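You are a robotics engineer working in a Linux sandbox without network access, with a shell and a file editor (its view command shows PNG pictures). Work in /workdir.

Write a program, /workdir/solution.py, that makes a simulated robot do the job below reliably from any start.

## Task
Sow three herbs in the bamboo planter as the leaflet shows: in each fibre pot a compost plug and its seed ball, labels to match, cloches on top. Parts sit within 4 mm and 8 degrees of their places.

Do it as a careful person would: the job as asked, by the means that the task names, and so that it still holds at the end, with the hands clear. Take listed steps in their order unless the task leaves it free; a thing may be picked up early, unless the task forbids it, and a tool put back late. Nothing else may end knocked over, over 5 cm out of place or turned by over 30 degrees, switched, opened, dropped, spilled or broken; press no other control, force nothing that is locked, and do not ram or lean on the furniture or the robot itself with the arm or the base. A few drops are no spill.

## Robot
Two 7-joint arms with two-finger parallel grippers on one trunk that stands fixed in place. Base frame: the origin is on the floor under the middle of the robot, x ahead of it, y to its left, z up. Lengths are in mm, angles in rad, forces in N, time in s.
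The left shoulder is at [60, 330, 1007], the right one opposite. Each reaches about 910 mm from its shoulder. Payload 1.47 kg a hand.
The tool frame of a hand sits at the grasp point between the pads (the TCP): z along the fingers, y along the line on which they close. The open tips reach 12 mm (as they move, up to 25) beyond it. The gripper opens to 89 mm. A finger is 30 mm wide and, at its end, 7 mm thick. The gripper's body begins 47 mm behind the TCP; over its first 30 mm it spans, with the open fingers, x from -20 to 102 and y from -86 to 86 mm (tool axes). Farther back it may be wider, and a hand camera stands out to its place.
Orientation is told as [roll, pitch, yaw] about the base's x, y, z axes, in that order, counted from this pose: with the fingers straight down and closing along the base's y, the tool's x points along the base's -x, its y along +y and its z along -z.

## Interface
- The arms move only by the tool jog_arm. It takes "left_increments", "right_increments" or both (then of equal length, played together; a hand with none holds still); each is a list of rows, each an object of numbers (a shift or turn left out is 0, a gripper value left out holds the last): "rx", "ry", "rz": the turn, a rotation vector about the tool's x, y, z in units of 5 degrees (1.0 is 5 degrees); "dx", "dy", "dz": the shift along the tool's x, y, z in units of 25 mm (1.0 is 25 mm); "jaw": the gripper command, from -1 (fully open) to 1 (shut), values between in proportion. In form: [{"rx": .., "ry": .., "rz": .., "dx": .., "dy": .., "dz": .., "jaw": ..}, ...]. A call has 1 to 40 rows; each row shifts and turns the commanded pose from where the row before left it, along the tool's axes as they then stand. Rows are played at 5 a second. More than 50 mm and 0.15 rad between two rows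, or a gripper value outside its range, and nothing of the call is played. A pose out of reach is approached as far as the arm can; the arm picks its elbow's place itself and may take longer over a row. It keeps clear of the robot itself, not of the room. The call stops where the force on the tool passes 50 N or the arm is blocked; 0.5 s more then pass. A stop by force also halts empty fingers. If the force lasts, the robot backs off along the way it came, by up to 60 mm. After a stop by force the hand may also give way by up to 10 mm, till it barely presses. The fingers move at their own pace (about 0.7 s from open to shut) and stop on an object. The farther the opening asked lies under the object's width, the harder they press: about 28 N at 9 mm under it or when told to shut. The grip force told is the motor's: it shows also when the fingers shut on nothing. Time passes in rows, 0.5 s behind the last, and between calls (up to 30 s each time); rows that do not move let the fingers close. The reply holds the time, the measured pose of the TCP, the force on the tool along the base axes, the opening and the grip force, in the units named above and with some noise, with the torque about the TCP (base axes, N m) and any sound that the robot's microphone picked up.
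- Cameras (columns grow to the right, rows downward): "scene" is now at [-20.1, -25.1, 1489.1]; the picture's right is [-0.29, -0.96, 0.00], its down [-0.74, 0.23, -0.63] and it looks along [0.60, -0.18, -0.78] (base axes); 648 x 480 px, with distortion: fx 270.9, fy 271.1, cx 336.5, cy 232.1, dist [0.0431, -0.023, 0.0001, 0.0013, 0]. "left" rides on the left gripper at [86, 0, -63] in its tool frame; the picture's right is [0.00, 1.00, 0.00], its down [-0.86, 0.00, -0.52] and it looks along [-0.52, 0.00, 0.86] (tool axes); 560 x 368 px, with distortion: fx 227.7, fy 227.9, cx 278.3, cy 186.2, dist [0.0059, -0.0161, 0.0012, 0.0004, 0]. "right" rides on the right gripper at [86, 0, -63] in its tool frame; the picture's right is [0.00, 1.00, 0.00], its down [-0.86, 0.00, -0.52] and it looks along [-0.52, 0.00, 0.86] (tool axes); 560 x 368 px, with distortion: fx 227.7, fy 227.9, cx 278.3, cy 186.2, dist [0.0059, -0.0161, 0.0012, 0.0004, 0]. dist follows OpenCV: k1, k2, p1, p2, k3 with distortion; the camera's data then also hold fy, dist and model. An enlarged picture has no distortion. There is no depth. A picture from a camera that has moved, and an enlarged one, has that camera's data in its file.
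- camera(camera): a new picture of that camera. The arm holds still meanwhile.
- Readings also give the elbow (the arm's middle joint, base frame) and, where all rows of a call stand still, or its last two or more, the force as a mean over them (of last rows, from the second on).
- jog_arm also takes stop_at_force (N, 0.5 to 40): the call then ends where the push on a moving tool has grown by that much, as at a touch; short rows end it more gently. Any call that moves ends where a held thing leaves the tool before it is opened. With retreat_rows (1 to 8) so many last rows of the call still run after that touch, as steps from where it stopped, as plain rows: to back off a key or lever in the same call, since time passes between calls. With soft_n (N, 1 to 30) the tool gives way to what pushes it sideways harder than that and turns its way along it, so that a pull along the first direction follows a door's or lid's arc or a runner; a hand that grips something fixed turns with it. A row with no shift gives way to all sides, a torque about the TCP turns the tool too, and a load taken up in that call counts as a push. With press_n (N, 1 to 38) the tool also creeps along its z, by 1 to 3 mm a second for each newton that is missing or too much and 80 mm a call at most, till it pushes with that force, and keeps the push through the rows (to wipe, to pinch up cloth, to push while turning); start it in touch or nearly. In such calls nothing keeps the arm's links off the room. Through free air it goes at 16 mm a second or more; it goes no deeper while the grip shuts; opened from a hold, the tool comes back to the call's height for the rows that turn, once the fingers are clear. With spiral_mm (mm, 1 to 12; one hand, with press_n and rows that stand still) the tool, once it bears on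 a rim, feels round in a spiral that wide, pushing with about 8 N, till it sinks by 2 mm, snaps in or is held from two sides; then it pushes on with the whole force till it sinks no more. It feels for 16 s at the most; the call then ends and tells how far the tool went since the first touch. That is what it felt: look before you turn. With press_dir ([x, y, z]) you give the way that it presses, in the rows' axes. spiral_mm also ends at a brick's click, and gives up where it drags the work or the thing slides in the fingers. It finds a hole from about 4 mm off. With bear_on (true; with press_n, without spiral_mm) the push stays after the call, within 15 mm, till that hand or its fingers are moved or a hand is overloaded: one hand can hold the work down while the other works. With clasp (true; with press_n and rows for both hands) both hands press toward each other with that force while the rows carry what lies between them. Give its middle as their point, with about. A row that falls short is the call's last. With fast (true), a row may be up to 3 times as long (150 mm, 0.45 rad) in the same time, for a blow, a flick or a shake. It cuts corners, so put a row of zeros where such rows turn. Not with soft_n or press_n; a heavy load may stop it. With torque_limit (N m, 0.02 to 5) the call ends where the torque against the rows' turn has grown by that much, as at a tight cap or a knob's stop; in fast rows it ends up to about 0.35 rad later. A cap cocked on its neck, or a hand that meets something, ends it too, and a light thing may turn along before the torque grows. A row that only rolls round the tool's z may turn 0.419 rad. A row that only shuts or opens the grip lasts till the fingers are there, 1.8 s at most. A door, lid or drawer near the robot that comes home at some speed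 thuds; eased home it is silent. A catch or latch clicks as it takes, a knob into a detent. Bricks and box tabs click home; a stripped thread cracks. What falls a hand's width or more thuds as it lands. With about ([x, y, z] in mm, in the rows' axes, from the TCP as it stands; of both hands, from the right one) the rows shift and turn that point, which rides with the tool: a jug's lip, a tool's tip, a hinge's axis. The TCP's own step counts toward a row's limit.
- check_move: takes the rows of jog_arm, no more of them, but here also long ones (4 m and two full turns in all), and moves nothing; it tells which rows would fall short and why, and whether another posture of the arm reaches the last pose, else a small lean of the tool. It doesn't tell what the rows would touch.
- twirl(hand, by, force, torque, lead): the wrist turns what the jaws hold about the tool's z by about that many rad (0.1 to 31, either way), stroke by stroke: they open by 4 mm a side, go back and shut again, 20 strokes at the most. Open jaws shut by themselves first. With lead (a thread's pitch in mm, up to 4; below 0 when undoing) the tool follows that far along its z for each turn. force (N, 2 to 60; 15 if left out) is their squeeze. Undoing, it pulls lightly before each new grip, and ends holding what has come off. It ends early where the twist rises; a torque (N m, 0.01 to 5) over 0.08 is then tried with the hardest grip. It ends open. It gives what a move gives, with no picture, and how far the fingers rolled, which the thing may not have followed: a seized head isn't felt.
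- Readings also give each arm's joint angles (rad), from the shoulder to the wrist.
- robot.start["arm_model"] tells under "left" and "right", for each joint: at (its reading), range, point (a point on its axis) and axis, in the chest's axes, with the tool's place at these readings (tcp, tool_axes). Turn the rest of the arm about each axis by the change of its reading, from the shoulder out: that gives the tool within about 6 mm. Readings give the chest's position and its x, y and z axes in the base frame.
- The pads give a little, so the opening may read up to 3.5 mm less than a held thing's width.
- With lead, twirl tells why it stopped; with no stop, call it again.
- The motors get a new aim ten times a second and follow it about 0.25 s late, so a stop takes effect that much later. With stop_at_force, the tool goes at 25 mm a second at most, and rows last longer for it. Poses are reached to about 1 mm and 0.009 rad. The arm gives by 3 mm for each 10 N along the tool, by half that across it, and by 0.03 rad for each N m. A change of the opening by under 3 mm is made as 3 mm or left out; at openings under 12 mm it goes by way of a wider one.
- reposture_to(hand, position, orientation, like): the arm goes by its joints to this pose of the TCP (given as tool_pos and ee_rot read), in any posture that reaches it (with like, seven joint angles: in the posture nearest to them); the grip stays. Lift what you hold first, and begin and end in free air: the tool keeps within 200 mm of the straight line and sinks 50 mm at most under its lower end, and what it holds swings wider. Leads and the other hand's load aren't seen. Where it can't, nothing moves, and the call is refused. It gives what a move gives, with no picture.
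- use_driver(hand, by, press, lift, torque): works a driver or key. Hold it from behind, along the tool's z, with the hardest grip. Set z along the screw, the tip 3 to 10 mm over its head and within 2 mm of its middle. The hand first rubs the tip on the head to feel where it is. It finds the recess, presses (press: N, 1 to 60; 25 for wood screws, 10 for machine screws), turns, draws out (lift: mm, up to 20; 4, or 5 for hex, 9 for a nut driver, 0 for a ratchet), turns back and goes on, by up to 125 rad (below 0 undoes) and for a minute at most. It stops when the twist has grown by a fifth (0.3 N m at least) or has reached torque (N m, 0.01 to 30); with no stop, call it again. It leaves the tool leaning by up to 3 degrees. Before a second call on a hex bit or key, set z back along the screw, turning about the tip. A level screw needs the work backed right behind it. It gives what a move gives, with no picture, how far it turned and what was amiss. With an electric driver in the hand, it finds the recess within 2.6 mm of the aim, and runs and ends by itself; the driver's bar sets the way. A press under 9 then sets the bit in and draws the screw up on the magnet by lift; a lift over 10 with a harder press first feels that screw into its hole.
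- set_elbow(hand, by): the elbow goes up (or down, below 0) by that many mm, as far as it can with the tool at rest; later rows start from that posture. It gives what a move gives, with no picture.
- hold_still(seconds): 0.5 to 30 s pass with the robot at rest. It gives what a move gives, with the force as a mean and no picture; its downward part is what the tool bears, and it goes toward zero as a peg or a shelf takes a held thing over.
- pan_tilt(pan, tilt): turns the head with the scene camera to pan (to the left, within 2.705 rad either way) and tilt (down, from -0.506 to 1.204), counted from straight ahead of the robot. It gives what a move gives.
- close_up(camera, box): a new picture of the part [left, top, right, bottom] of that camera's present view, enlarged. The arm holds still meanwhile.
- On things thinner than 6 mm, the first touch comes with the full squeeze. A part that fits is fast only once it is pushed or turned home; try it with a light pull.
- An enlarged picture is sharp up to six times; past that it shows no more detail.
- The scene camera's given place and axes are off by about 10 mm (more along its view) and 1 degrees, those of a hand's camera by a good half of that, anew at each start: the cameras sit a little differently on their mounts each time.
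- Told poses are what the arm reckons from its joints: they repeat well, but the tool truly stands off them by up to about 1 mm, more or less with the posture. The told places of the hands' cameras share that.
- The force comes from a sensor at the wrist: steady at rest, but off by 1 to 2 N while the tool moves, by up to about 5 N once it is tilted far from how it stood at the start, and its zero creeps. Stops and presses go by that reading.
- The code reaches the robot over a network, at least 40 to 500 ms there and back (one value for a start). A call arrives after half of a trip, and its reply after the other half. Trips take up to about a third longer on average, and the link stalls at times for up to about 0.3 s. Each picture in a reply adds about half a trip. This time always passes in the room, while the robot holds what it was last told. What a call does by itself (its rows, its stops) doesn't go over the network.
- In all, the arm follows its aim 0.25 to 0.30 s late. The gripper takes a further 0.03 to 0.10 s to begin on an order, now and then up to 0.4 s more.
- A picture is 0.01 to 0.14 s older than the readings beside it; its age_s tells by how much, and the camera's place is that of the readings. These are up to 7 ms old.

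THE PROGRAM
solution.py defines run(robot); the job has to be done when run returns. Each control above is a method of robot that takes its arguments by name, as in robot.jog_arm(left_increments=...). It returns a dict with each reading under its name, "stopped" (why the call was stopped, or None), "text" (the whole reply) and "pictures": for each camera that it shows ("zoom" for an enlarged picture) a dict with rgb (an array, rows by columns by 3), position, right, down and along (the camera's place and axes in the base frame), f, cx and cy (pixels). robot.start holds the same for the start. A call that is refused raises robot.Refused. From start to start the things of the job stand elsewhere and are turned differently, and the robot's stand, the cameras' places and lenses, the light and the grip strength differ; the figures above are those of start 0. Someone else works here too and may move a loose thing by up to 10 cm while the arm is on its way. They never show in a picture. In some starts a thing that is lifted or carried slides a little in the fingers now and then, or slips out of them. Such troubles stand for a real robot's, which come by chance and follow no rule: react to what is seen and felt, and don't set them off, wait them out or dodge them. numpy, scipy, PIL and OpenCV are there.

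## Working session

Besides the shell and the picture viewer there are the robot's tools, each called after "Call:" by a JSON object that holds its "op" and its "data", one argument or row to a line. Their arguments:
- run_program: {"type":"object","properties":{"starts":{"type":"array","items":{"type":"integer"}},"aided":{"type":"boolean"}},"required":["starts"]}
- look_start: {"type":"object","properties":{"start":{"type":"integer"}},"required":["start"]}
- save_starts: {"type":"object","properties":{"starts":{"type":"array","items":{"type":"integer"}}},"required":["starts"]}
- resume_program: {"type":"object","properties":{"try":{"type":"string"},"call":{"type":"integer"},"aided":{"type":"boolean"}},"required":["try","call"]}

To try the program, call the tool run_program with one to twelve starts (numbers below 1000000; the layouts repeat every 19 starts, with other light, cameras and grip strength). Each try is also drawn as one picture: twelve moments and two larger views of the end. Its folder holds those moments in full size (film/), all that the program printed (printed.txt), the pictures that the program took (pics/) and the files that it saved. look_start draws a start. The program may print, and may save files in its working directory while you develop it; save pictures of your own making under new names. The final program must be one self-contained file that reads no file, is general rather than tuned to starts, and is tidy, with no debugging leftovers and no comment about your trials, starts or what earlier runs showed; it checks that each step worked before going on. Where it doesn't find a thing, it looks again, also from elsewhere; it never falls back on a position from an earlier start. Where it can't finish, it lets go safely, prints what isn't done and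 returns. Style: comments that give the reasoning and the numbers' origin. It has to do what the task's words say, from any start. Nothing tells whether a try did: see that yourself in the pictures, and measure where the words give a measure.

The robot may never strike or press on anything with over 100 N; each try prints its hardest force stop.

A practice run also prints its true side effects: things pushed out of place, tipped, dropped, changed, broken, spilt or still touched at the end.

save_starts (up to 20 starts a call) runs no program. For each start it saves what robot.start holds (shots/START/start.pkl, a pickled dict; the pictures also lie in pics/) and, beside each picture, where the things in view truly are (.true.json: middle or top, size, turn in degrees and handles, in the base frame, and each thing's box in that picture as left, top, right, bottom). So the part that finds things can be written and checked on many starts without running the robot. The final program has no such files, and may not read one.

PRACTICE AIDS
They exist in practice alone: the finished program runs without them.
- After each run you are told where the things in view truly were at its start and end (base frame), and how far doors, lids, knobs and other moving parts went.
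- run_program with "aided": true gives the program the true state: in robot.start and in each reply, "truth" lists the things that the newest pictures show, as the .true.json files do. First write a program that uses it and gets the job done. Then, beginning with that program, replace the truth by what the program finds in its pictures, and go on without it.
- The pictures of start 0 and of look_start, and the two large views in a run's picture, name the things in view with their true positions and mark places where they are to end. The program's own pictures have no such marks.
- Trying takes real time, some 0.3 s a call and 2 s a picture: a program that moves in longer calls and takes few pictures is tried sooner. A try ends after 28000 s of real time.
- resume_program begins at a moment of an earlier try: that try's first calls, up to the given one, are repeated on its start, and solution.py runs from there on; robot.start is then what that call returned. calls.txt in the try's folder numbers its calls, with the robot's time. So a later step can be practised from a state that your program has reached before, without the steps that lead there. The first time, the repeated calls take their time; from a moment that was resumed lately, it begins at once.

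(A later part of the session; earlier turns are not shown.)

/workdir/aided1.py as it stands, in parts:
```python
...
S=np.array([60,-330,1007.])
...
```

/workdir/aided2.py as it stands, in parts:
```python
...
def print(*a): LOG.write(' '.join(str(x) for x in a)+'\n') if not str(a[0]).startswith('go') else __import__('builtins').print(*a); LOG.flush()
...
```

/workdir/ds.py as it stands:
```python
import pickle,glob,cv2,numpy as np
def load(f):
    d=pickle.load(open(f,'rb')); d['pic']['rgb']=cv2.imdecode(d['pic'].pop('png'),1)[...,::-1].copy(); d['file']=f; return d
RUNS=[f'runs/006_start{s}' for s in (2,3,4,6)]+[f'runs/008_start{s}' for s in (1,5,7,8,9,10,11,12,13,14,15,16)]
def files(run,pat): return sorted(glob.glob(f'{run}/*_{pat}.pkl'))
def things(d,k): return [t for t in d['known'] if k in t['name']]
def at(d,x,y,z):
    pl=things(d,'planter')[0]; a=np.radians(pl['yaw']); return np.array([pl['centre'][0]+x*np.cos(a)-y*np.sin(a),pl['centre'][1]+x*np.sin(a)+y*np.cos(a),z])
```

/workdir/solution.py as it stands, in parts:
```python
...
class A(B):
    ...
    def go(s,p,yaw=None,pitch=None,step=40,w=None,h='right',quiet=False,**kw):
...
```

View /workdir/m0.png

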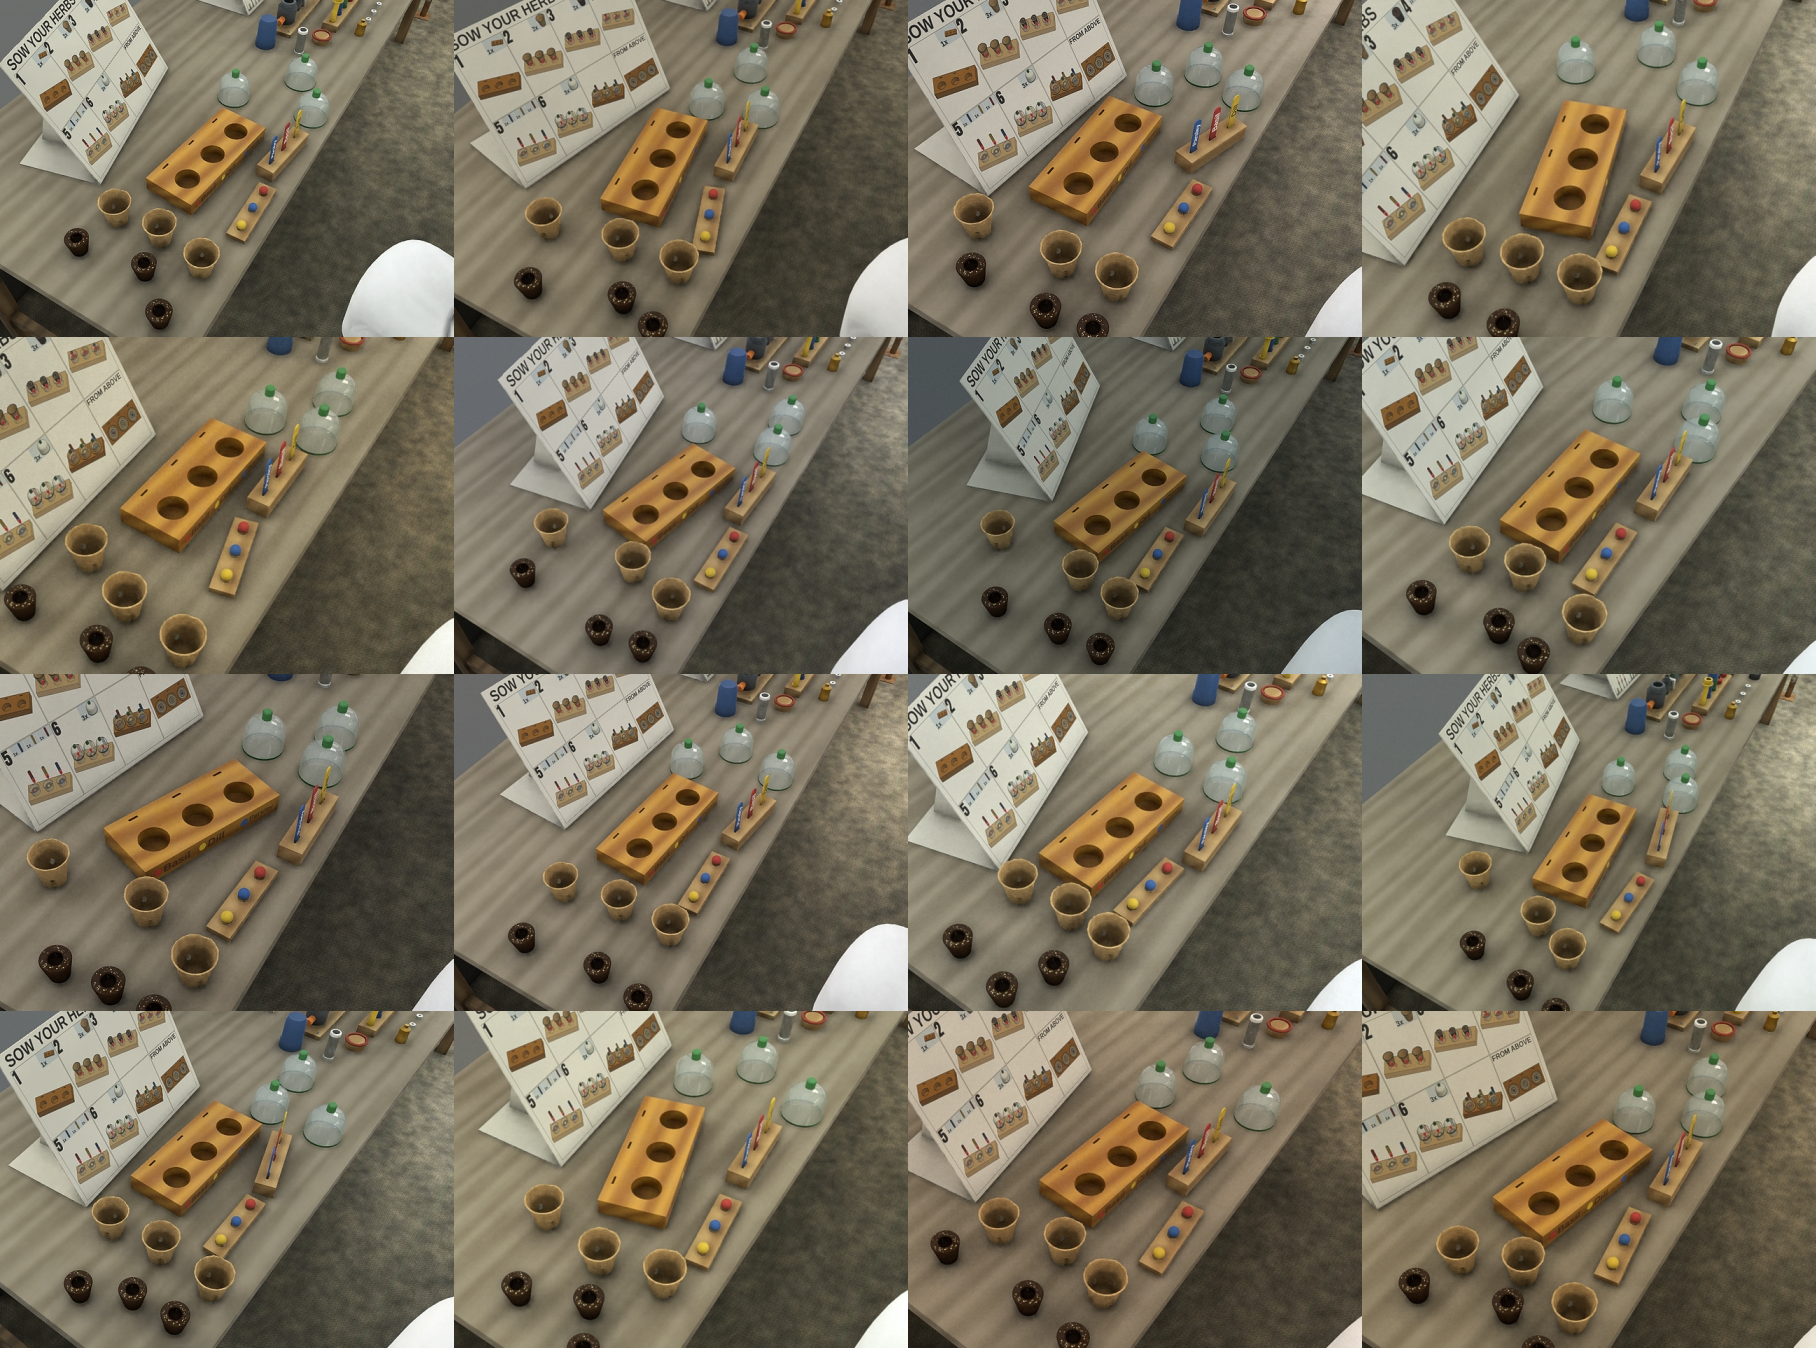

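```bash
cd /workdir; mkdir -p src; cat > src/a_head.py <<'E'
"""Sow three herbs in the bamboo planter, in the leaflet's order: pots, compost plugs,
seed balls, labels, cloches.

The right arm does the work and the left one is parked.  The head camera gives a first
survey.  The hand camera, calibrated on the planter, measures each part just before it is
gripped, again in the hand over its place, and once more after it has been let go.
Lengths are in mm, forces in N, headings and pitches in degrees, in the base frame.
"""
from dataclasses import dataclass, field

import cv2
import numpy as np
from scipy.ndimage import map_coordinates, maximum_filter
from scipy.optimize import least_squares
from scipy.spatial.transform import Rotation

UP = np.array([0.0, 0.0, 1.0])

# The planter in its own frame: origin in the middle of its top, x along it from the first
# herb to the last, y towards the label slots.  Sizes are taken from enlarged pictures.
PLANTER_HALF = np.array([138.0, 58.0])
PLANTER_HEIGHT = 34.0
STATIONS = (-88.0, 0.0, 88.0)
WELL_Y, WELL_RADIUS = -10.0, 25.6
SLOT_Y, SLOT_HALF = 47.0, np.array([8.8, 1.8])
TABLE_Z = 740.0  # for the head camera's survey; the hand camera then measures it


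# ---------------------------------------------------------------------------- geometry

def turn(axis, degrees):
    return Rotation.from_euler(axis, degrees, degrees=True).as_matrix()


def unit(v):
    return v / np.linalg.norm(v, axis=-1, keepdims=True)


def wrap(degrees):
    return (degrees + 180.0) % 360.0 - 180.0


def bearing(v):
    return float(np.degrees(np.arctan2(v[1], v[0])))


@dataclass
class Pose:
    """A place and a set of axes (the columns of R)."""
    p: np.ndarray
    R: np.ndarray = field(default_factory=lambda: np.eye(3))

    def __call__(self, points):
        return np.asarray(points, float) @ self.R.T + self.p

    def __matmul__(self, other):
        return Pose(self(other.p), self.R @ other.R)

    def inverse(self):
        return Pose(-self.R.T @ self.p, self.R.T)

    def shifted(self, by):
        return Pose(self.p + np.asarray(by, float), self.R)

    def nudged(self, step, pivot=(0.0, 0.0, 0.0)):
        """Shifted by step[:3] and turned by step[3:] (degrees) about a point of its own."""
        spin = Rotation.from_rotvec(step[3:], degrees=True).as_matrix()
        centre = self(pivot)
        return Pose(centre + step[:3] + spin @ (self.p - centre), spin @ self.R)

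    @property
    def yaw(self):
        return bearing(self.R[:, 0])

    @property
    def tilt(self):
        return float(np.degrees(np.arccos(np.clip(self.R[2, 2], -1.0, 1.0))))


def upright(x, y, z, yaw=0.0):
    return Pose(np.array([x, y, z], float), turn("z", yaw))


def circle(radius, z, count=48, centre=(0.0, 0.0)):
    a = np.linspace(0.0, 2 * np.pi, count, endpoint=False)
    return np.column_stack([centre[0] + radius * np.cos(a), centre[1] + radius * np.sin(a),
                            np.full(count, float(z))])


def rectangle(half, z=0.0, centre=(0.0, 0.0)):
    signs = np.array([[-1, -1], [1, -1], [1, 1], [-1, 1]])
    return np.column_stack([signs * half + centre, np.full(4, float(z))])


def box_corners(low, high):
    return np.array([[x, y, z] for x in (low[0], high[0]) for y in (low[1], high[1])
                     for z in (low[2], high[2])], float)


def trace(loop, spacing):
    """Evenly spread points on a closed polygon, and the direction of travel at each."""
    sides = np.roll(loop, -1, axis=0) - loop
    ends = np.cumsum(np.linalg.norm(sides, axis=1))
    count = max(8, int(ends[-1] / spacing))
    along = (np.arange(count) + 0.5) * ends[-1] / count
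    side = np.searchsorted(ends, along)
    ahead = unit(sides[side])
    return loop[side] + sides[side] - ahead * (ends[side] - along)[:, None], ahead


# ---------------------------------------------------------------------------- the hand

FULL_OPENING = 89.0
SHOULDER = np.array([60.0, -330.0, 1007.0])
FINGERS_DOWN = np.diag([-1.0, 1.0, -1.0])


def hand_axes(heading, pitch):
    """Fingers down, then leant by pitch towards the camera's side.  At heading 0 the
    camera is on the robot's side of the hand."""
    return turn("z", heading) @ turn("y", pitch) @ FINGERS_DOWN


def fingertip(opening):
    """How far the tips reach beyond the TCP: they swing on 55 mm links, from 12 mm when
    wide open to 25 mm at an opening of 18 mm."""
    return np.sqrt(55.0 ** 2 - (opening / 2 - 9.0) ** 2) - 30.0


def hand_boxes(opening):
    """The hand as boxes (low corner, high corner) in the tool frame; the first six are the
    fingers and their links.  Measured on pictures of the hand from the side."""
    tip, half = fingertip(opening), opening / 2
    elbow = 58.0 + 0.32 * opening
    boxes = []
    for near, far, wide, top, bottom in ((half, half + 7.0, 15.0, tip - 42.0, tip),
                                         (half, half + 14.0, 15.0, tip - 47.0, tip - 14.0),
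                                         (half, elbow, 18.0, -90.0, tip - 45.0)):
        boxes.append(((-wide, near, top), (wide, far, bottom)))
        boxes.append(((-wide, -far, top), (wide, -near, bottom)))
    boxes.append(((-22.0, -52.0, -77.0), (22.0, 52.0, -47.0)))     # body
    boxes.append(((-40.0, -52.0, -160.0), (40.0, 52.0, -77.0)))
    boxes.append(((20.0, -18.0, -110.0), (103.0, 18.0, -47.0)))    # camera and bracket
    boxes.append(((-52.0, -52.0, -290.0), (52.0, 52.0, -160.0)))   # wrist
    return boxes
E
cat > src/b_view.py <<'E'


# ---------------------------------------------------------------------------- pictures

class View:
    """A picture together with its camera."""

    def __init__(self, picture, mount=None, gains=1.0):
        self.rgb = picture["rgb"].astype(np.float32) * np.asarray(gains, np.float32)
        axes = np.column_stack([picture["right"], picture["down"], picture["along"]])
        self.told = Pose(np.array(picture["position"], float),
                         Rotation.from_matrix(axes).as_matrix())
        self.camera = self.told if mount is None else self.told @ mount
        self.focal = np.array([picture["f"], picture.get("fy", picture["f"])], float)
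        self.centre = np.array([picture["cx"], picture["cy"]], float)
        self.distortion = np.array(picture.get("dist", np.zeros(5)), float)
        self.size = np.array(self.rgb.shape[1::-1])
        self.free = np.ones(self.rgb.shape[:2], np.float32)  # 0 where something hides the view
        self.maps = {}

    def project(self, points):
        local = (np.asarray(points, float) - self.camera.p) @ self.camera.R
        depth = np.maximum(local[..., 2], 1.0)
        x, y = local[..., 0] / depth, local[..., 1] / depth
        k1, k2, p1, p2, k3 = self.distortion
        r2 = np.minimum(x * x + y * y, 2.5)  # the lens model holds only inside the picture
        k = 1 + r2 * (k1 + r2 * (k2 + r2 * k3))
        return self.centre + self.focal * np.stack(
            [x * k + 2 * p1 * x * y + p2 * (r2 + 2 * x * x),
             y * k + p1 * (r2 + 2 * y * y) + 2 * p2 * x * y], axis=-1)

    def scale(self, point):
        """Pixels to the millimetre at that point."""
        return self.focal[0] / max((point - self.camera.p) @ self.camera.R[:, 2], 20.0)

    def hide(self, points, margin=2.0):
        """Rule out the part of the picture that a convex body covers, margin mm wider."""
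        local = (points - self.camera.p) @ self.camera.R
        if local[:, 2].min() < 5.0:
            return
        hull = cv2.convexHull(np.clip(self.project(points), -2e4, 2e4).round().astype(np.int32))
        cv2.fillConvexPoly(self.free, hull, 0.0)
        if margin > 0:
            width = max(1, int(2 * margin * self.scale(points.mean(axis=0))))
            cv2.polylines(self.free, [hull], True, 0.0, width)

    def map(self, feature):
        if feature not in self.maps:
            self.maps[feature] = feature(cv2.GaussianBlur(self.rgb, (0, 0), 0.7))
        return self.maps[feature]

    @staticmethod
    def sample(image, pixels):
        """The image at those pixels, 0 outside it."""
        at = [pixels[..., 1], pixels[..., 0]]
        if image.ndim == 2:
            return map_coordinates(image, at, order=1)
        return np.stack([map_coordinates(image[..., c], at, order=1)
                         for c in range(image.shape[2])], axis=-1)

    def sees(self, points):
        return self.sample(self.free, self.project(points)) > 0.99

    def plan(self, image, middle, half, cell):
        """The image redrawn on the level square round middle, and the place of each cell."""
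        steps = np.arange(-half, half + cell / 2, cell)
        x, y = np.meshgrid(steps, steps)
        places = middle + np.stack([x, y, np.zeros_like(x)], axis=-1)
        pixels = np.clip(self.project(places), -1e4, 1e4).astype(np.float32)
        return cv2.remap(image, pixels[..., 0], pixels[..., 1], cv2.INTER_LINEAR), places


# Feature maps: each is high on its part and low round it.  All but the first are ratios,
# so that shade and exposure drop out.

def ratio(a, b):
    return (a - b) / (a + b + 12.0)  # the constant keeps the grain of dark areas down


def bamboo(rgb):
    return (rgb[..., 0] - rgb[..., 2]) / 120.0


def bright(rgb):
    return np.log(rgb + 10.0)


def dark(rgb):
    return -np.log(rgb.mean(axis=2) + 10.0)


def red(rgb):
    return ratio(rgb[..., 0], rgb[..., 1]) - 0.5 * np.maximum(ratio(rgb[..., 1], rgb[..., 2]), 0)


def yellow(rgb):
    return ratio(rgb[..., 1], rgb[..., 2]) - 2.0 * np.abs(ratio(rgb[..., 0], rgb[..., 1]) - 0.05)\
        - 0.1


def blue(rgb):
    return ratio(rgb[..., 2], rgb[..., 0])


def green(rgb):
    return ratio(rgb[..., 1], np.maximum(rgb[..., 0], rgb[..., 2]))


COLOURS = {"red": red, "yellow": yellow, "blue": blue}


# ---------------------------------------------------------------------------- outlines

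@dataclass
class Edge:
    """Points of a part's outline, in the part's frame.  Seen from the camera, the side that
    is high in the feature map lies to the left of the direction of travel."""
    points: np.ndarray
    ahead: np.ndarray
    feature: object
    contrast: float  # the least step in the map that counts as this edge


@dataclass
class Fit:
    pose: Pose
    match: float  # share of the outline in view that was found where the pose puts it
    seen: float   # share of the outline that is in view


def search_edge(view, edge, pose, reach):
    """Look across the outline, reach mm to either side, for the step that belongs to it."""
    points = pose(edge.points)
    pixels = view.project(points)
    ahead = view.project(points + 0.1 * edge.ahead @ pose.R.T) - pixels
    outward = unit(np.column_stack([-ahead[:, 1], ahead[:, 0]]) + 1e-12)
    scale = view.scale(points.mean(axis=0))
    span = max(reach * scale, 2.0)
    pace = max(0.5, span / 24)
    gap = int(round(max(1.5, 0.3 * scale) / pace)) or 1
    count = int(span / pace) + gap + 1
    offsets = np.arange(-count, count + 1) * pace
    lines = pixels[:, None] + offsets[:, None] * outward[:, None]
    profile = view.sample(view.map(edge.feature), lines)
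    drop = profile[:, :-2 * gap] - profile[:, 2 * gap:]
    if drop.ndim == 3:
        drop = drop.max(axis=2)
    free = view.sample(view.free, lines) > 0.99
    drop *= free[:, :-2 * gap] & free[:, 2 * gap:]
    offsets = offsets[gap:-gap]
    peak = (drop[:, 1:-1] >= drop[:, :-2]) & (drop[:, 1:-1] >= drop[:, 2:])
    # Of several steps prefer the near one, so that a neighbour's edge does not capture it.
    merit = peak * np.minimum(drop[:, 1:-1], 4 * edge.contrast) \
        * np.exp(-0.7 * (offsets[1:-1] / span) ** 2)
    best = merit.argmax(axis=1) + 1
    rows = np.arange(len(best))
    before, at, after = (drop[rows, best + k] for k in (-1, 0, 1))
    fine = 0.5 * (before - after) / np.minimum(before - 2 * at + after, -1e-6)
    found = pixels + (offsets[best] + np.clip(fine, -1, 1) * pace)[:, None] * outward
    seen = free[:, count - gap] & free[:, count + gap]
    return found, outward / scale, seen & (at > edge.contrast) & (merit.max(axis=1) > 0), seen


def fit_outline(view, outline, start, moves, reaches, slack=0.8, pivot=(0.0, 0.0, 0.0)):
    """Move a part until its outline lies on the edges in the picture.

    outline(view, pose) lists the part's edges.  The rows of moves are the shifts and turns
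    that are allowed (see Pose.nudged), each as large as it is expected to be at most.
    The search narrows through reaches; an edge within slack mm counts as a match.
    """
    moves = np.asarray(moves, float)
    amounts = np.zeros(len(moves))
    for reach in reaches:
        pose = start.nudged(amounts @ moves, pivot)
        edges = outline(view, pose)
        found, normals, good, seen = (np.concatenate(column) for column in zip(
            *[search_edge(view, edge, pose, reach) for edge in edges]))
        points = np.concatenate([edge.points for edge in edges])
        if good.sum() < 6:
            return Fit(pose, 0.0, float(seen.mean()))

        def misses(values):
            pixels = view.project(start.nudged(values @ moves, pivot)(points[good]))
            return ((pixels - found[good]) * normals[good]).sum(axis=1)

        for spread in (0.6, 0.3, 0.15):  # Gauss-Newton, trusting outliers less each time
            miss = misses(amounts)
            slopes = np.column_stack([(misses(amounts + 1e-4 * e) - miss) / 1e-4
                                      for e in np.eye(len(moves))])
            weights = 1.0 / (1.0 + (miss / max(spread * reach, 0.3 * slack)) ** 2) ** 2
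            weighted = slopes.T * weights
            amounts = amounts - np.linalg.solve(weighted @ slopes + np.eye(len(moves)),
                                                weighted @ miss + amounts)
    slack = max(slack, 0.8 / view.scale(start.p))
    match = (np.abs(misses(amounts)) < slack).sum() / max(seen.sum(), 1)
    return Fit(start.nudged(amounts @ moves, pivot), float(match), float(seen.mean()))


def freedom(x=0.0, y=0.0, z=0.0, lean=0.0, yaw=0.0):
    """Moves for fit_outline along and about the base's axes."""
    sizes = np.array([x, y, z, lean, lean, yaw])
    return np.diag(sizes)[sizes > 0]


# ---------------------------------------------------------------------------- the planter

def planter_outline(empty_wells):
    edges = [Edge(*trace(rectangle(PLANTER_HALF), 4.0), bamboo, 0.10)]
    for x in STATIONS:
        edges.append(Edge(*trace(rectangle(SLOT_HALF, 0, (x, SLOT_Y))[::-1], 1.5), bamboo, 0.10))
        if empty_wells:
            rim = circle(WELL_RADIUS, 0, 96, (x, WELL_Y))[::-1]
            edges.append(Edge(*trace(rim, 3.0), bamboo, 0.10))
    return lambda view, pose: edges


def find_planter(view, middle, half, empty_wells=True):
    """Search the level square round middle for the planter's top; its fit, or None."""
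    cell = 4.0
    image, places = view.plan(np.clip(view.map(bamboo), 0, 1) * view.free, middle, half, cell)
    steps = np.arange(-44, 45) * cell
    x, y = np.meshgrid(steps, steps)
    guesses = []
    for yaw in range(0, 360, 5):
        local = np.stack([x, y, 0 * x], axis=-1) @ turn("z", yaw)
        outside = (np.abs(local[..., :2]) - PLANTER_HALF).max(axis=-1)
        top = outside < 0
        for station in STATIONS:
            top &= np.hypot(local[..., 0] - station, local[..., 1] - WELL_Y) > WELL_RADIUS
        rest = ~top & (outside < 20.0)
        score = cv2.filter2D(image, -1, (top / top.sum() - rest / rest.sum()).astype(np.float32),
                             borderType=cv2.BORDER_CONSTANT)
        guesses.append((score.max(), upright(*places.reshape(-1, 3)[score.argmax()], yaw)))
    fits = []
    for _, guess in sorted(guesses, key=lambda g: -g[0])[:3]:
        for flip in (0.0, 180.0):  # only the slots and the wells' offset tell its front
            fits.append(fit_outline(view, planter_outline(empty_wells),
                                    upright(*guess.p, guess.yaw + flip),
                                    freedom(30, 30, 15, 2, 15), (14, 10, 6, 3, 1.5)))
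    best = max(fits, key=lambda fit: fit.match)
    return best if best.match > 0.55 and best.seen > 0.4 else None


def white_balance(view, planter):
    """Gains that bring the bamboo to its usual colour, which takes out a camera's cast."""
    spots = planter([[x, y, 0] for x in np.arange(-130, 131, 5) for y in (-52, -44, 24, 32, 40)])
    colour = np.median(view.sample(view.rgb, view.project(spots[view.sees(spots)])), axis=0)
    gains = np.array([190.0, 141.0, 73.0]) / colour
    return gains / gains[1]


def solve_mount(sightings):
    """How the hand camera really sits, from (told camera pose, planter as seen from that
    camera) pairs: the mount that makes all of them show one level planter.
    Returns the mount, the planter and each sighting's misfit."""
    corners = rectangle(PLANTER_HALF)
    first = sightings[0][0] @ sightings[0][1]

    def unpack(v):
        return Pose(v[:3], Rotation.from_rotvec(v[3:6], degrees=True).as_matrix()), upright(*v[6:])

    def misfits(v):
        mount, planter = unpack(v)
        return np.array([(told @ mount @ seen)(corners) - planter(corners)
                         for told, seen in sightings])

    # The mount is off by some 6 mm and 0.6 degrees, a told pose by some 0.6 mm.
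    v = least_squares(lambda v: np.r_[misfits(v).ravel() / 0.6, v[:3] / 6.0, v[3:6] / 0.6],
                      np.r_[np.zeros(6), first.p, first.yaw], loss="soft_l1", f_scale=2.0).x
    return (*unpack(v), np.linalg.norm(misfits(v), axis=2).mean(axis=1))
E
cat > build.sh <<'E'
cat src/[a-z]_*.py > solution.py
E
cat > dv.py <<'E'
import glob,types,sys
src=''.join(open(f).read() for f in sorted(glob.glob('/workdir/src/[a-z]_*.py')))
open('/workdir/lib.py','w').write(src)
from lib import *
from ds import *
def tool_of(d): return Pose(*d['pose'])
def mkview(d,mount=None,gains=1.0):
    v=View(d['pic'],mount,gains)
    if d['cam']=='right':
        for lo,hi in hand_boxes(d['width'])[:6]: v.hide(tool_of(d)(box_corners(lo,hi)),2.0 if mount is not None else 7)
    return v
def draw(view,outline,pose,im=None,s=1,col=(0,255,0)):
    if im is None: im=cv2.resize(np.clip(view.rgb*(0.6+0.4*view.free[...,None]),0,255).astype(np.uint8)[...,::-1].copy(),None,fx=s,fy=s,interpolation=cv2.INTER_CUBIC)
    for e in outline(view,pose):
        for u in view.project(pose(e.points)): cv2.circle(im,tuple(((u+.5)*s-.5).round().astype(int).tolist()),0 if s<2 else 1,col,-1)
    return im
E
cat > t_cal.py <<'E'
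from dv import *
import time
np.set_printoptions(precision=2,suppress=True,linewidth=200)
out={}
for r in RUNS:
    t0=time.time()
    d=load(files(r,'survey_z')[0]); v=mkview(d); f=find_planter(v,np.array([650,-200,774.]),400); t1=time.time()-t0
    T=things(d,'planter')[0]; S=[];ms=[]
    for i in range(4):
        d=load(files(r,f'cal{i}_z')[0]); v=mkview(d)
        g=fit_outline(v,planter_outline(True),upright(*f.pose.p[:2],774,f.pose.yaw),freedom(30,30,15,2,5),(30,20,12,6,3,1.5,1))
        if g.match<.6: g=find_planter(v,f.pose.p,250); g=fit_outline(v,planter_outline(True),g.pose,freedom(30,30,15,2,5),(1.5,1))
        S.append((v.camera,v.camera.inverse()@g.pose)); ms.append(g.match)
    m,p,res=solve_mount(S); gains=white_balance(mkview(d,m),p)
    out[r]=(m.p,m.R,p.p,p.yaw,gains)
    print(r[-2:],f'{t1:.1f}s scene {f.match:.2f}',(f.pose.p-T['centre']).round(),'m',np.array(ms),'mount',m.p.round(1),Rotation.from_matrix(m.R).as_rotvec(degrees=True),'err',(p.p-T['centre']-[0,0,17]).round(1),round(p.yaw-T['yaw'],2),'res',res.round(1))
pickle.dump(out,open('cal.pkl','wb'))
E
python3 t_cal.py
```

```text
t2 0.3s scene 0.88 [17. 14. 12.] m [0.93 0.97 0.83 0.8 ] mount [-4.6  4.1 -3.9] [ 0.14  0.05 -0.35] err [-0.2 -0.4  0.7] 0.06 res [0.4 0.5 1.6 0.8]
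t3 0.3s scene 0.89 [-19.  -1.  29.] m [0.94 0.95 0.82 0.86] mount [3.3 4.5 4.8] [ 0.57 -0.33 -0.36] err [-1.2 -0.7  0.6] -0.27 res [0.5 0.3 1.6 1.5]
t4 0.3s scene 0.87 [-12.   4.  38.] m [0.92 0.81 0.75 0.7 ] mount [ -2.8   3.  -12.9] [ 0.02 -0.02 -0.37] err [-1.3 -0.5  0.3] 0.96 res [0.4 0.5 1.5 0.7]
t6 0.3s scene 0.90 [-2. -9. 15.] m [0.95 0.87 0.8  0.74] mount [-6.3  5.1  2.8] [-0.05  0.13 -0.09] err [-0.1  0.3  1. ] 0.16 res [0.5 0.7 1.2 0.4]
t1 0.3s scene 0.88 [ 5. 14. 28.] m [0.96 0.95 0.82 0.79] mount [ 5.2  2.2 -3.8] [ 0.19  0.1  -0.57] err [-1.7  0.7  0.3] 0.38 res [0.7 0.9 1.6 1.2]
t5 0.3s scene 0.85 [-22.   1.  39.] m [0.94 0.92 0.79 0.74] mount [-3.1  0.5 -8.1] [ 0.67 -0.41 -0.26] err [-2.   0.2  0.3] -0.34 res [0.5 0.4 1.6 2. ]
t7 0.3s scene 0.82 [-10.  -3.  19.] m [0.9  0.95 0.83 0.79] mount [-2.8 -0.8  0.2] [-0.61  0.07  0.25] err [-1.  -0.9 -0.3] -0.1 res [0.5 0.4 1.4 0.7]
t8 0.3s scene 0.86 [ -3. -17.  18.] m [0.97 0.86 0.78 0.87] mount [ -4.5  -0.3 -15.9] [-0.32  0.23  0.11] err [-0.7  0.2 -1.8] -0.45 res [0.5 0.7 1.4 0.6]
t9 0.3s scene 0.87 [ 3. 11. 39.] m [0.94 0.91 0.82 0.84] mount [ 4.5  0.1 -0.3] [-0.46 -0.26  0.2 ] err [-1.1 -0.4  0.2] 0.13 res [0.5 0.3 1.5 1.4]
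10 0.3s scene 0.89 [ 5.  4. 25.] m [0.96 0.91 0.81 0.67] mount [6.6 5.9 3.7] [ 0.17  0.22 -0.25] err [-1.1  0.4  0.5] 0.59 res [0.5 0.3 1.6 0.6]
11 0.3s scene 0.83 [  5. -11.  22.] m [0.82 0.86 0.74 0.73] mount [-0.4 -3.1 -0. ] [-0.13 -0.07 -0.6 ] err [-1.2  0.   0.3] 0.12 res [0.4 0.6 2.2 1. ]
12 0.3s scene 0.87 [-27.  -2.  12.] m [0.9  0.98 0.85 0.93] mount [ 3.9  3.3 10.9] [0.19 0.43 0.12] err [-1.1 -0.9  2.2] 0.3 res [0.8 0.7 1.9 1.1]
13 0.3s scene 0.89 [-3. -0. 22.] m [0.9  0.94 0.79 0.72] mount [-1.3 10.  -4.5] [-0.23  0.06  0.55] err [-0.5 -0.5  2.8] -0.07 res [0.4 0.6 1.8 0.4]
14 0.3s scene 0.91 [-1.  2. 28.] m [0.89 0.97 0.81 0.8 ] mount [-6.9 -7.2 -6.7] [ 0.43 -0.19 -0.18] err [-0.4 -0.1  2.3] -0.08 res [0.3 0.8 2.5 1.7]
15 0.3s scene 0.89 [-3. -0. 27.] m [0.99 0.91 0.83 0.75] mount [  7.6  -1.8 -11.6] [-0.41 -0.59 -0.06] err [-1.4  1.6 -0.5] 0.65 res [0.6 0.8 1.2 0.5]
16 0.3s scene 0.88 [-22.  -3.  20.] m [0.95 0.93 0.87 0.77] mount [ 2.7 -1.5 -3.9] [-0.28  0.45  0.35] err [-0.7 -0.9 -0.6] 0.16 res [0.6 0.6 1.4 0.7]
```

```bash
cd /workdir && ls && cat build.sh && cat src/a_head.py
```

```text
aided1.py
aided2.py
base.py
build.sh
cal.pkl
ds.py
dv.py
lay.py
lib.py
m0.png
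m1.png
m2.png
meas.py
mont.py
pics
runs
shots
solution.py
src
start0
t_cal.py
cat src/[a-z]_*.py > solution.py
"""Sow three herbs in the bamboo planter, in the leaflet's order: pots, compost plugs,
seed balls, labels, cloches.

The right arm does the work and the left one is parked.  The head camera gives a first
survey.  The hand camera, calibrated on the planter, measures each part just before it is
gripped, again in the hand over its place, and once more after it has been let go.
Lengths are in mm, forces in N, headings and pitches in degrees, in the base frame.
"""
from dataclasses import dataclass, field

import cv2
import numpy as np
from scipy.ndimage import map_coordinates, maximum_filter
from scipy.optimize import least_squares
from scipy.spatial.transform import Rotation

UP = np.array([0.0, 0.0, 1.0])

# The planter in its own frame: origin in the middle of its top, x along it from the first
# herb to the last, y towards the label slots.  Sizes are taken from enlarged pictures.
PLANTER_HALF = np.array([138.0, 58.0])
PLANTER_HEIGHT = 34.0
STATIONS = (-88.0, 0.0, 88.0)
WELL_Y, WELL_RADIUS = -10.0, 25.6
SLOT_Y, SLOT_HALF = 47.0, np.array([8.8, 1.8])
TABLE_Z = 740.0  # for the head camera's survey; the hand camera then measures it


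# ---------------------------------------------------------------------------- geometry

def turn(axis, degrees):
    return Rotation.from_euler(axis, degrees, degrees=True).as_matrix()


def unit(v):
    return v / np.linalg.norm(v, axis=-1, keepdims=True)


def wrap(degrees):
    return (degrees + 180.0) % 360.0 - 180.0


def bearing(v):
    return float(np.degrees(np.arctan2(v[1], v[0])))


@dataclass
class Pose:
    """A place and a set of axes (the columns of R)."""
    p: np.ndarray
    R: np.ndarray = field(default_factory=lambda: np.eye(3))

    def __call__(self, points):
        return np.asarray(points, float) @ self.R.T + self.p

    def __matmul__(self, other):
        return Pose(self(other.p), self.R @ other.R)

    def inverse(self):
        return Pose(-self.R.T @ self.p, self.R.T)

    def shifted(self, by):
        return Pose(self.p + np.asarray(by, float), self.R)

    def nudged(self, step, pivot=(0.0, 0.0, 0.0)):
        """Shifted by step[:3] and turned by step[3:] (degrees) about a point of its own."""
        spin = Rotation.from_rotvec(step[3:], degrees=True).as_matrix()
        centre = self(pivot)
        return Pose(centre + step[:3] + spin @ (self.p - centre), spin @ self.R)

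    @property
    def yaw(self):
        return bearing(self.R[:, 0])

    @property
    def tilt(self):
        return float(np.degrees(np.arccos(np.clip(self.R[2, 2], -1.0, 1.0))))


def upright(x, y, z, yaw=0.0):
    return Pose(np.array([x, y, z], float), turn("z", yaw))


def circle(radius, z, count=48, centre=(0.0, 0.0)):
    a = np.linspace(0.0, 2 * np.pi, count, endpoint=False)
    return np.column_stack([centre[0] + radius * np.cos(a), centre[1] + radius * np.sin(a),
                            np.full(count, float(z))])


def rectangle(half, z=0.0, centre=(0.0, 0.0)):
    signs = np.array([[-1, -1], [1, -1], [1, 1], [-1, 1]])
    return np.column_stack([signs * half + centre, np.full(4, float(z))])


def box_corners(low, high):
    return np.array([[x, y, z] for x in (low[0], high[0]) for y in (low[1], high[1])
                     for z in (low[2], high[2])], float)


def trace(loop, spacing):
    """Evenly spread points on a closed polygon, and the direction of travel at each."""
    sides = np.roll(loop, -1, axis=0) - loop
    ends = np.cumsum(np.linalg.norm(sides, axis=1))
    count = max(8, int(ends[-1] / spacing))
    along = (np.arange(count) + 0.5) * ends[-1] / count
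    side = np.searchsorted(ends, along)
    ahead = unit(sides[side])
    return loop[side] + sides[side] - ahead * (ends[side] - along)[:, None], ahead


# ---------------------------------------------------------------------------- the hand

FULL_OPENING = 89.0
SHOULDER = np.array([60.0, -330.0, 1007.0])
FINGERS_DOWN = np.diag([-1.0, 1.0, -1.0])


def hand_axes(heading, pitch):
    """Fingers down, then leant by pitch towards the camera's side.  At heading 0 the
    camera is on the robot's side of the hand."""
    return turn("z", heading) @ turn("y", pitch) @ FINGERS_DOWN


def fingertip(opening):
    """How far the tips reach beyond the TCP: they swing on 55 mm links, from 12 mm when
    wide open to 25 mm at an opening of 18 mm."""
    return np.sqrt(55.0 ** 2 - (opening / 2 - 9.0) ** 2) - 30.0


def hand_boxes(opening):
    """The hand as boxes (low corner, high corner) in the tool frame; the first six are the
    fingers and their links.  Measured on pictures of the hand from the side."""
    tip, half = fingertip(opening), opening / 2
    elbow = 58.0 + 0.32 * opening
    boxes = []
    for near, far, wide, top, bottom in ((half, half + 7.0, 15.0, tip - 42.0, tip),
                                         (half, half + 14.0, 15.0, tip - 47.0, tip - 14.0),
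                                         (half, elbow, 18.0, -90.0, tip - 45.0)):
        boxes.append(((-wide, near, top), (wide, far, bottom)))
        boxes.append(((-wide, -far, top), (wide, -near, bottom)))
    boxes.append(((-22.0, -52.0, -77.0), (22.0, 52.0, -47.0)))     # body
    boxes.append(((-40.0, -52.0, -160.0), (40.0, 52.0, -77.0)))
    boxes.append(((20.0, -18.0, -110.0), (103.0, 18.0, -47.0)))    # camera and bracket
    boxes.append(((-52.0, -52.0, -290.0), (52.0, 52.0, -160.0)))   # wrist
    return boxes
```

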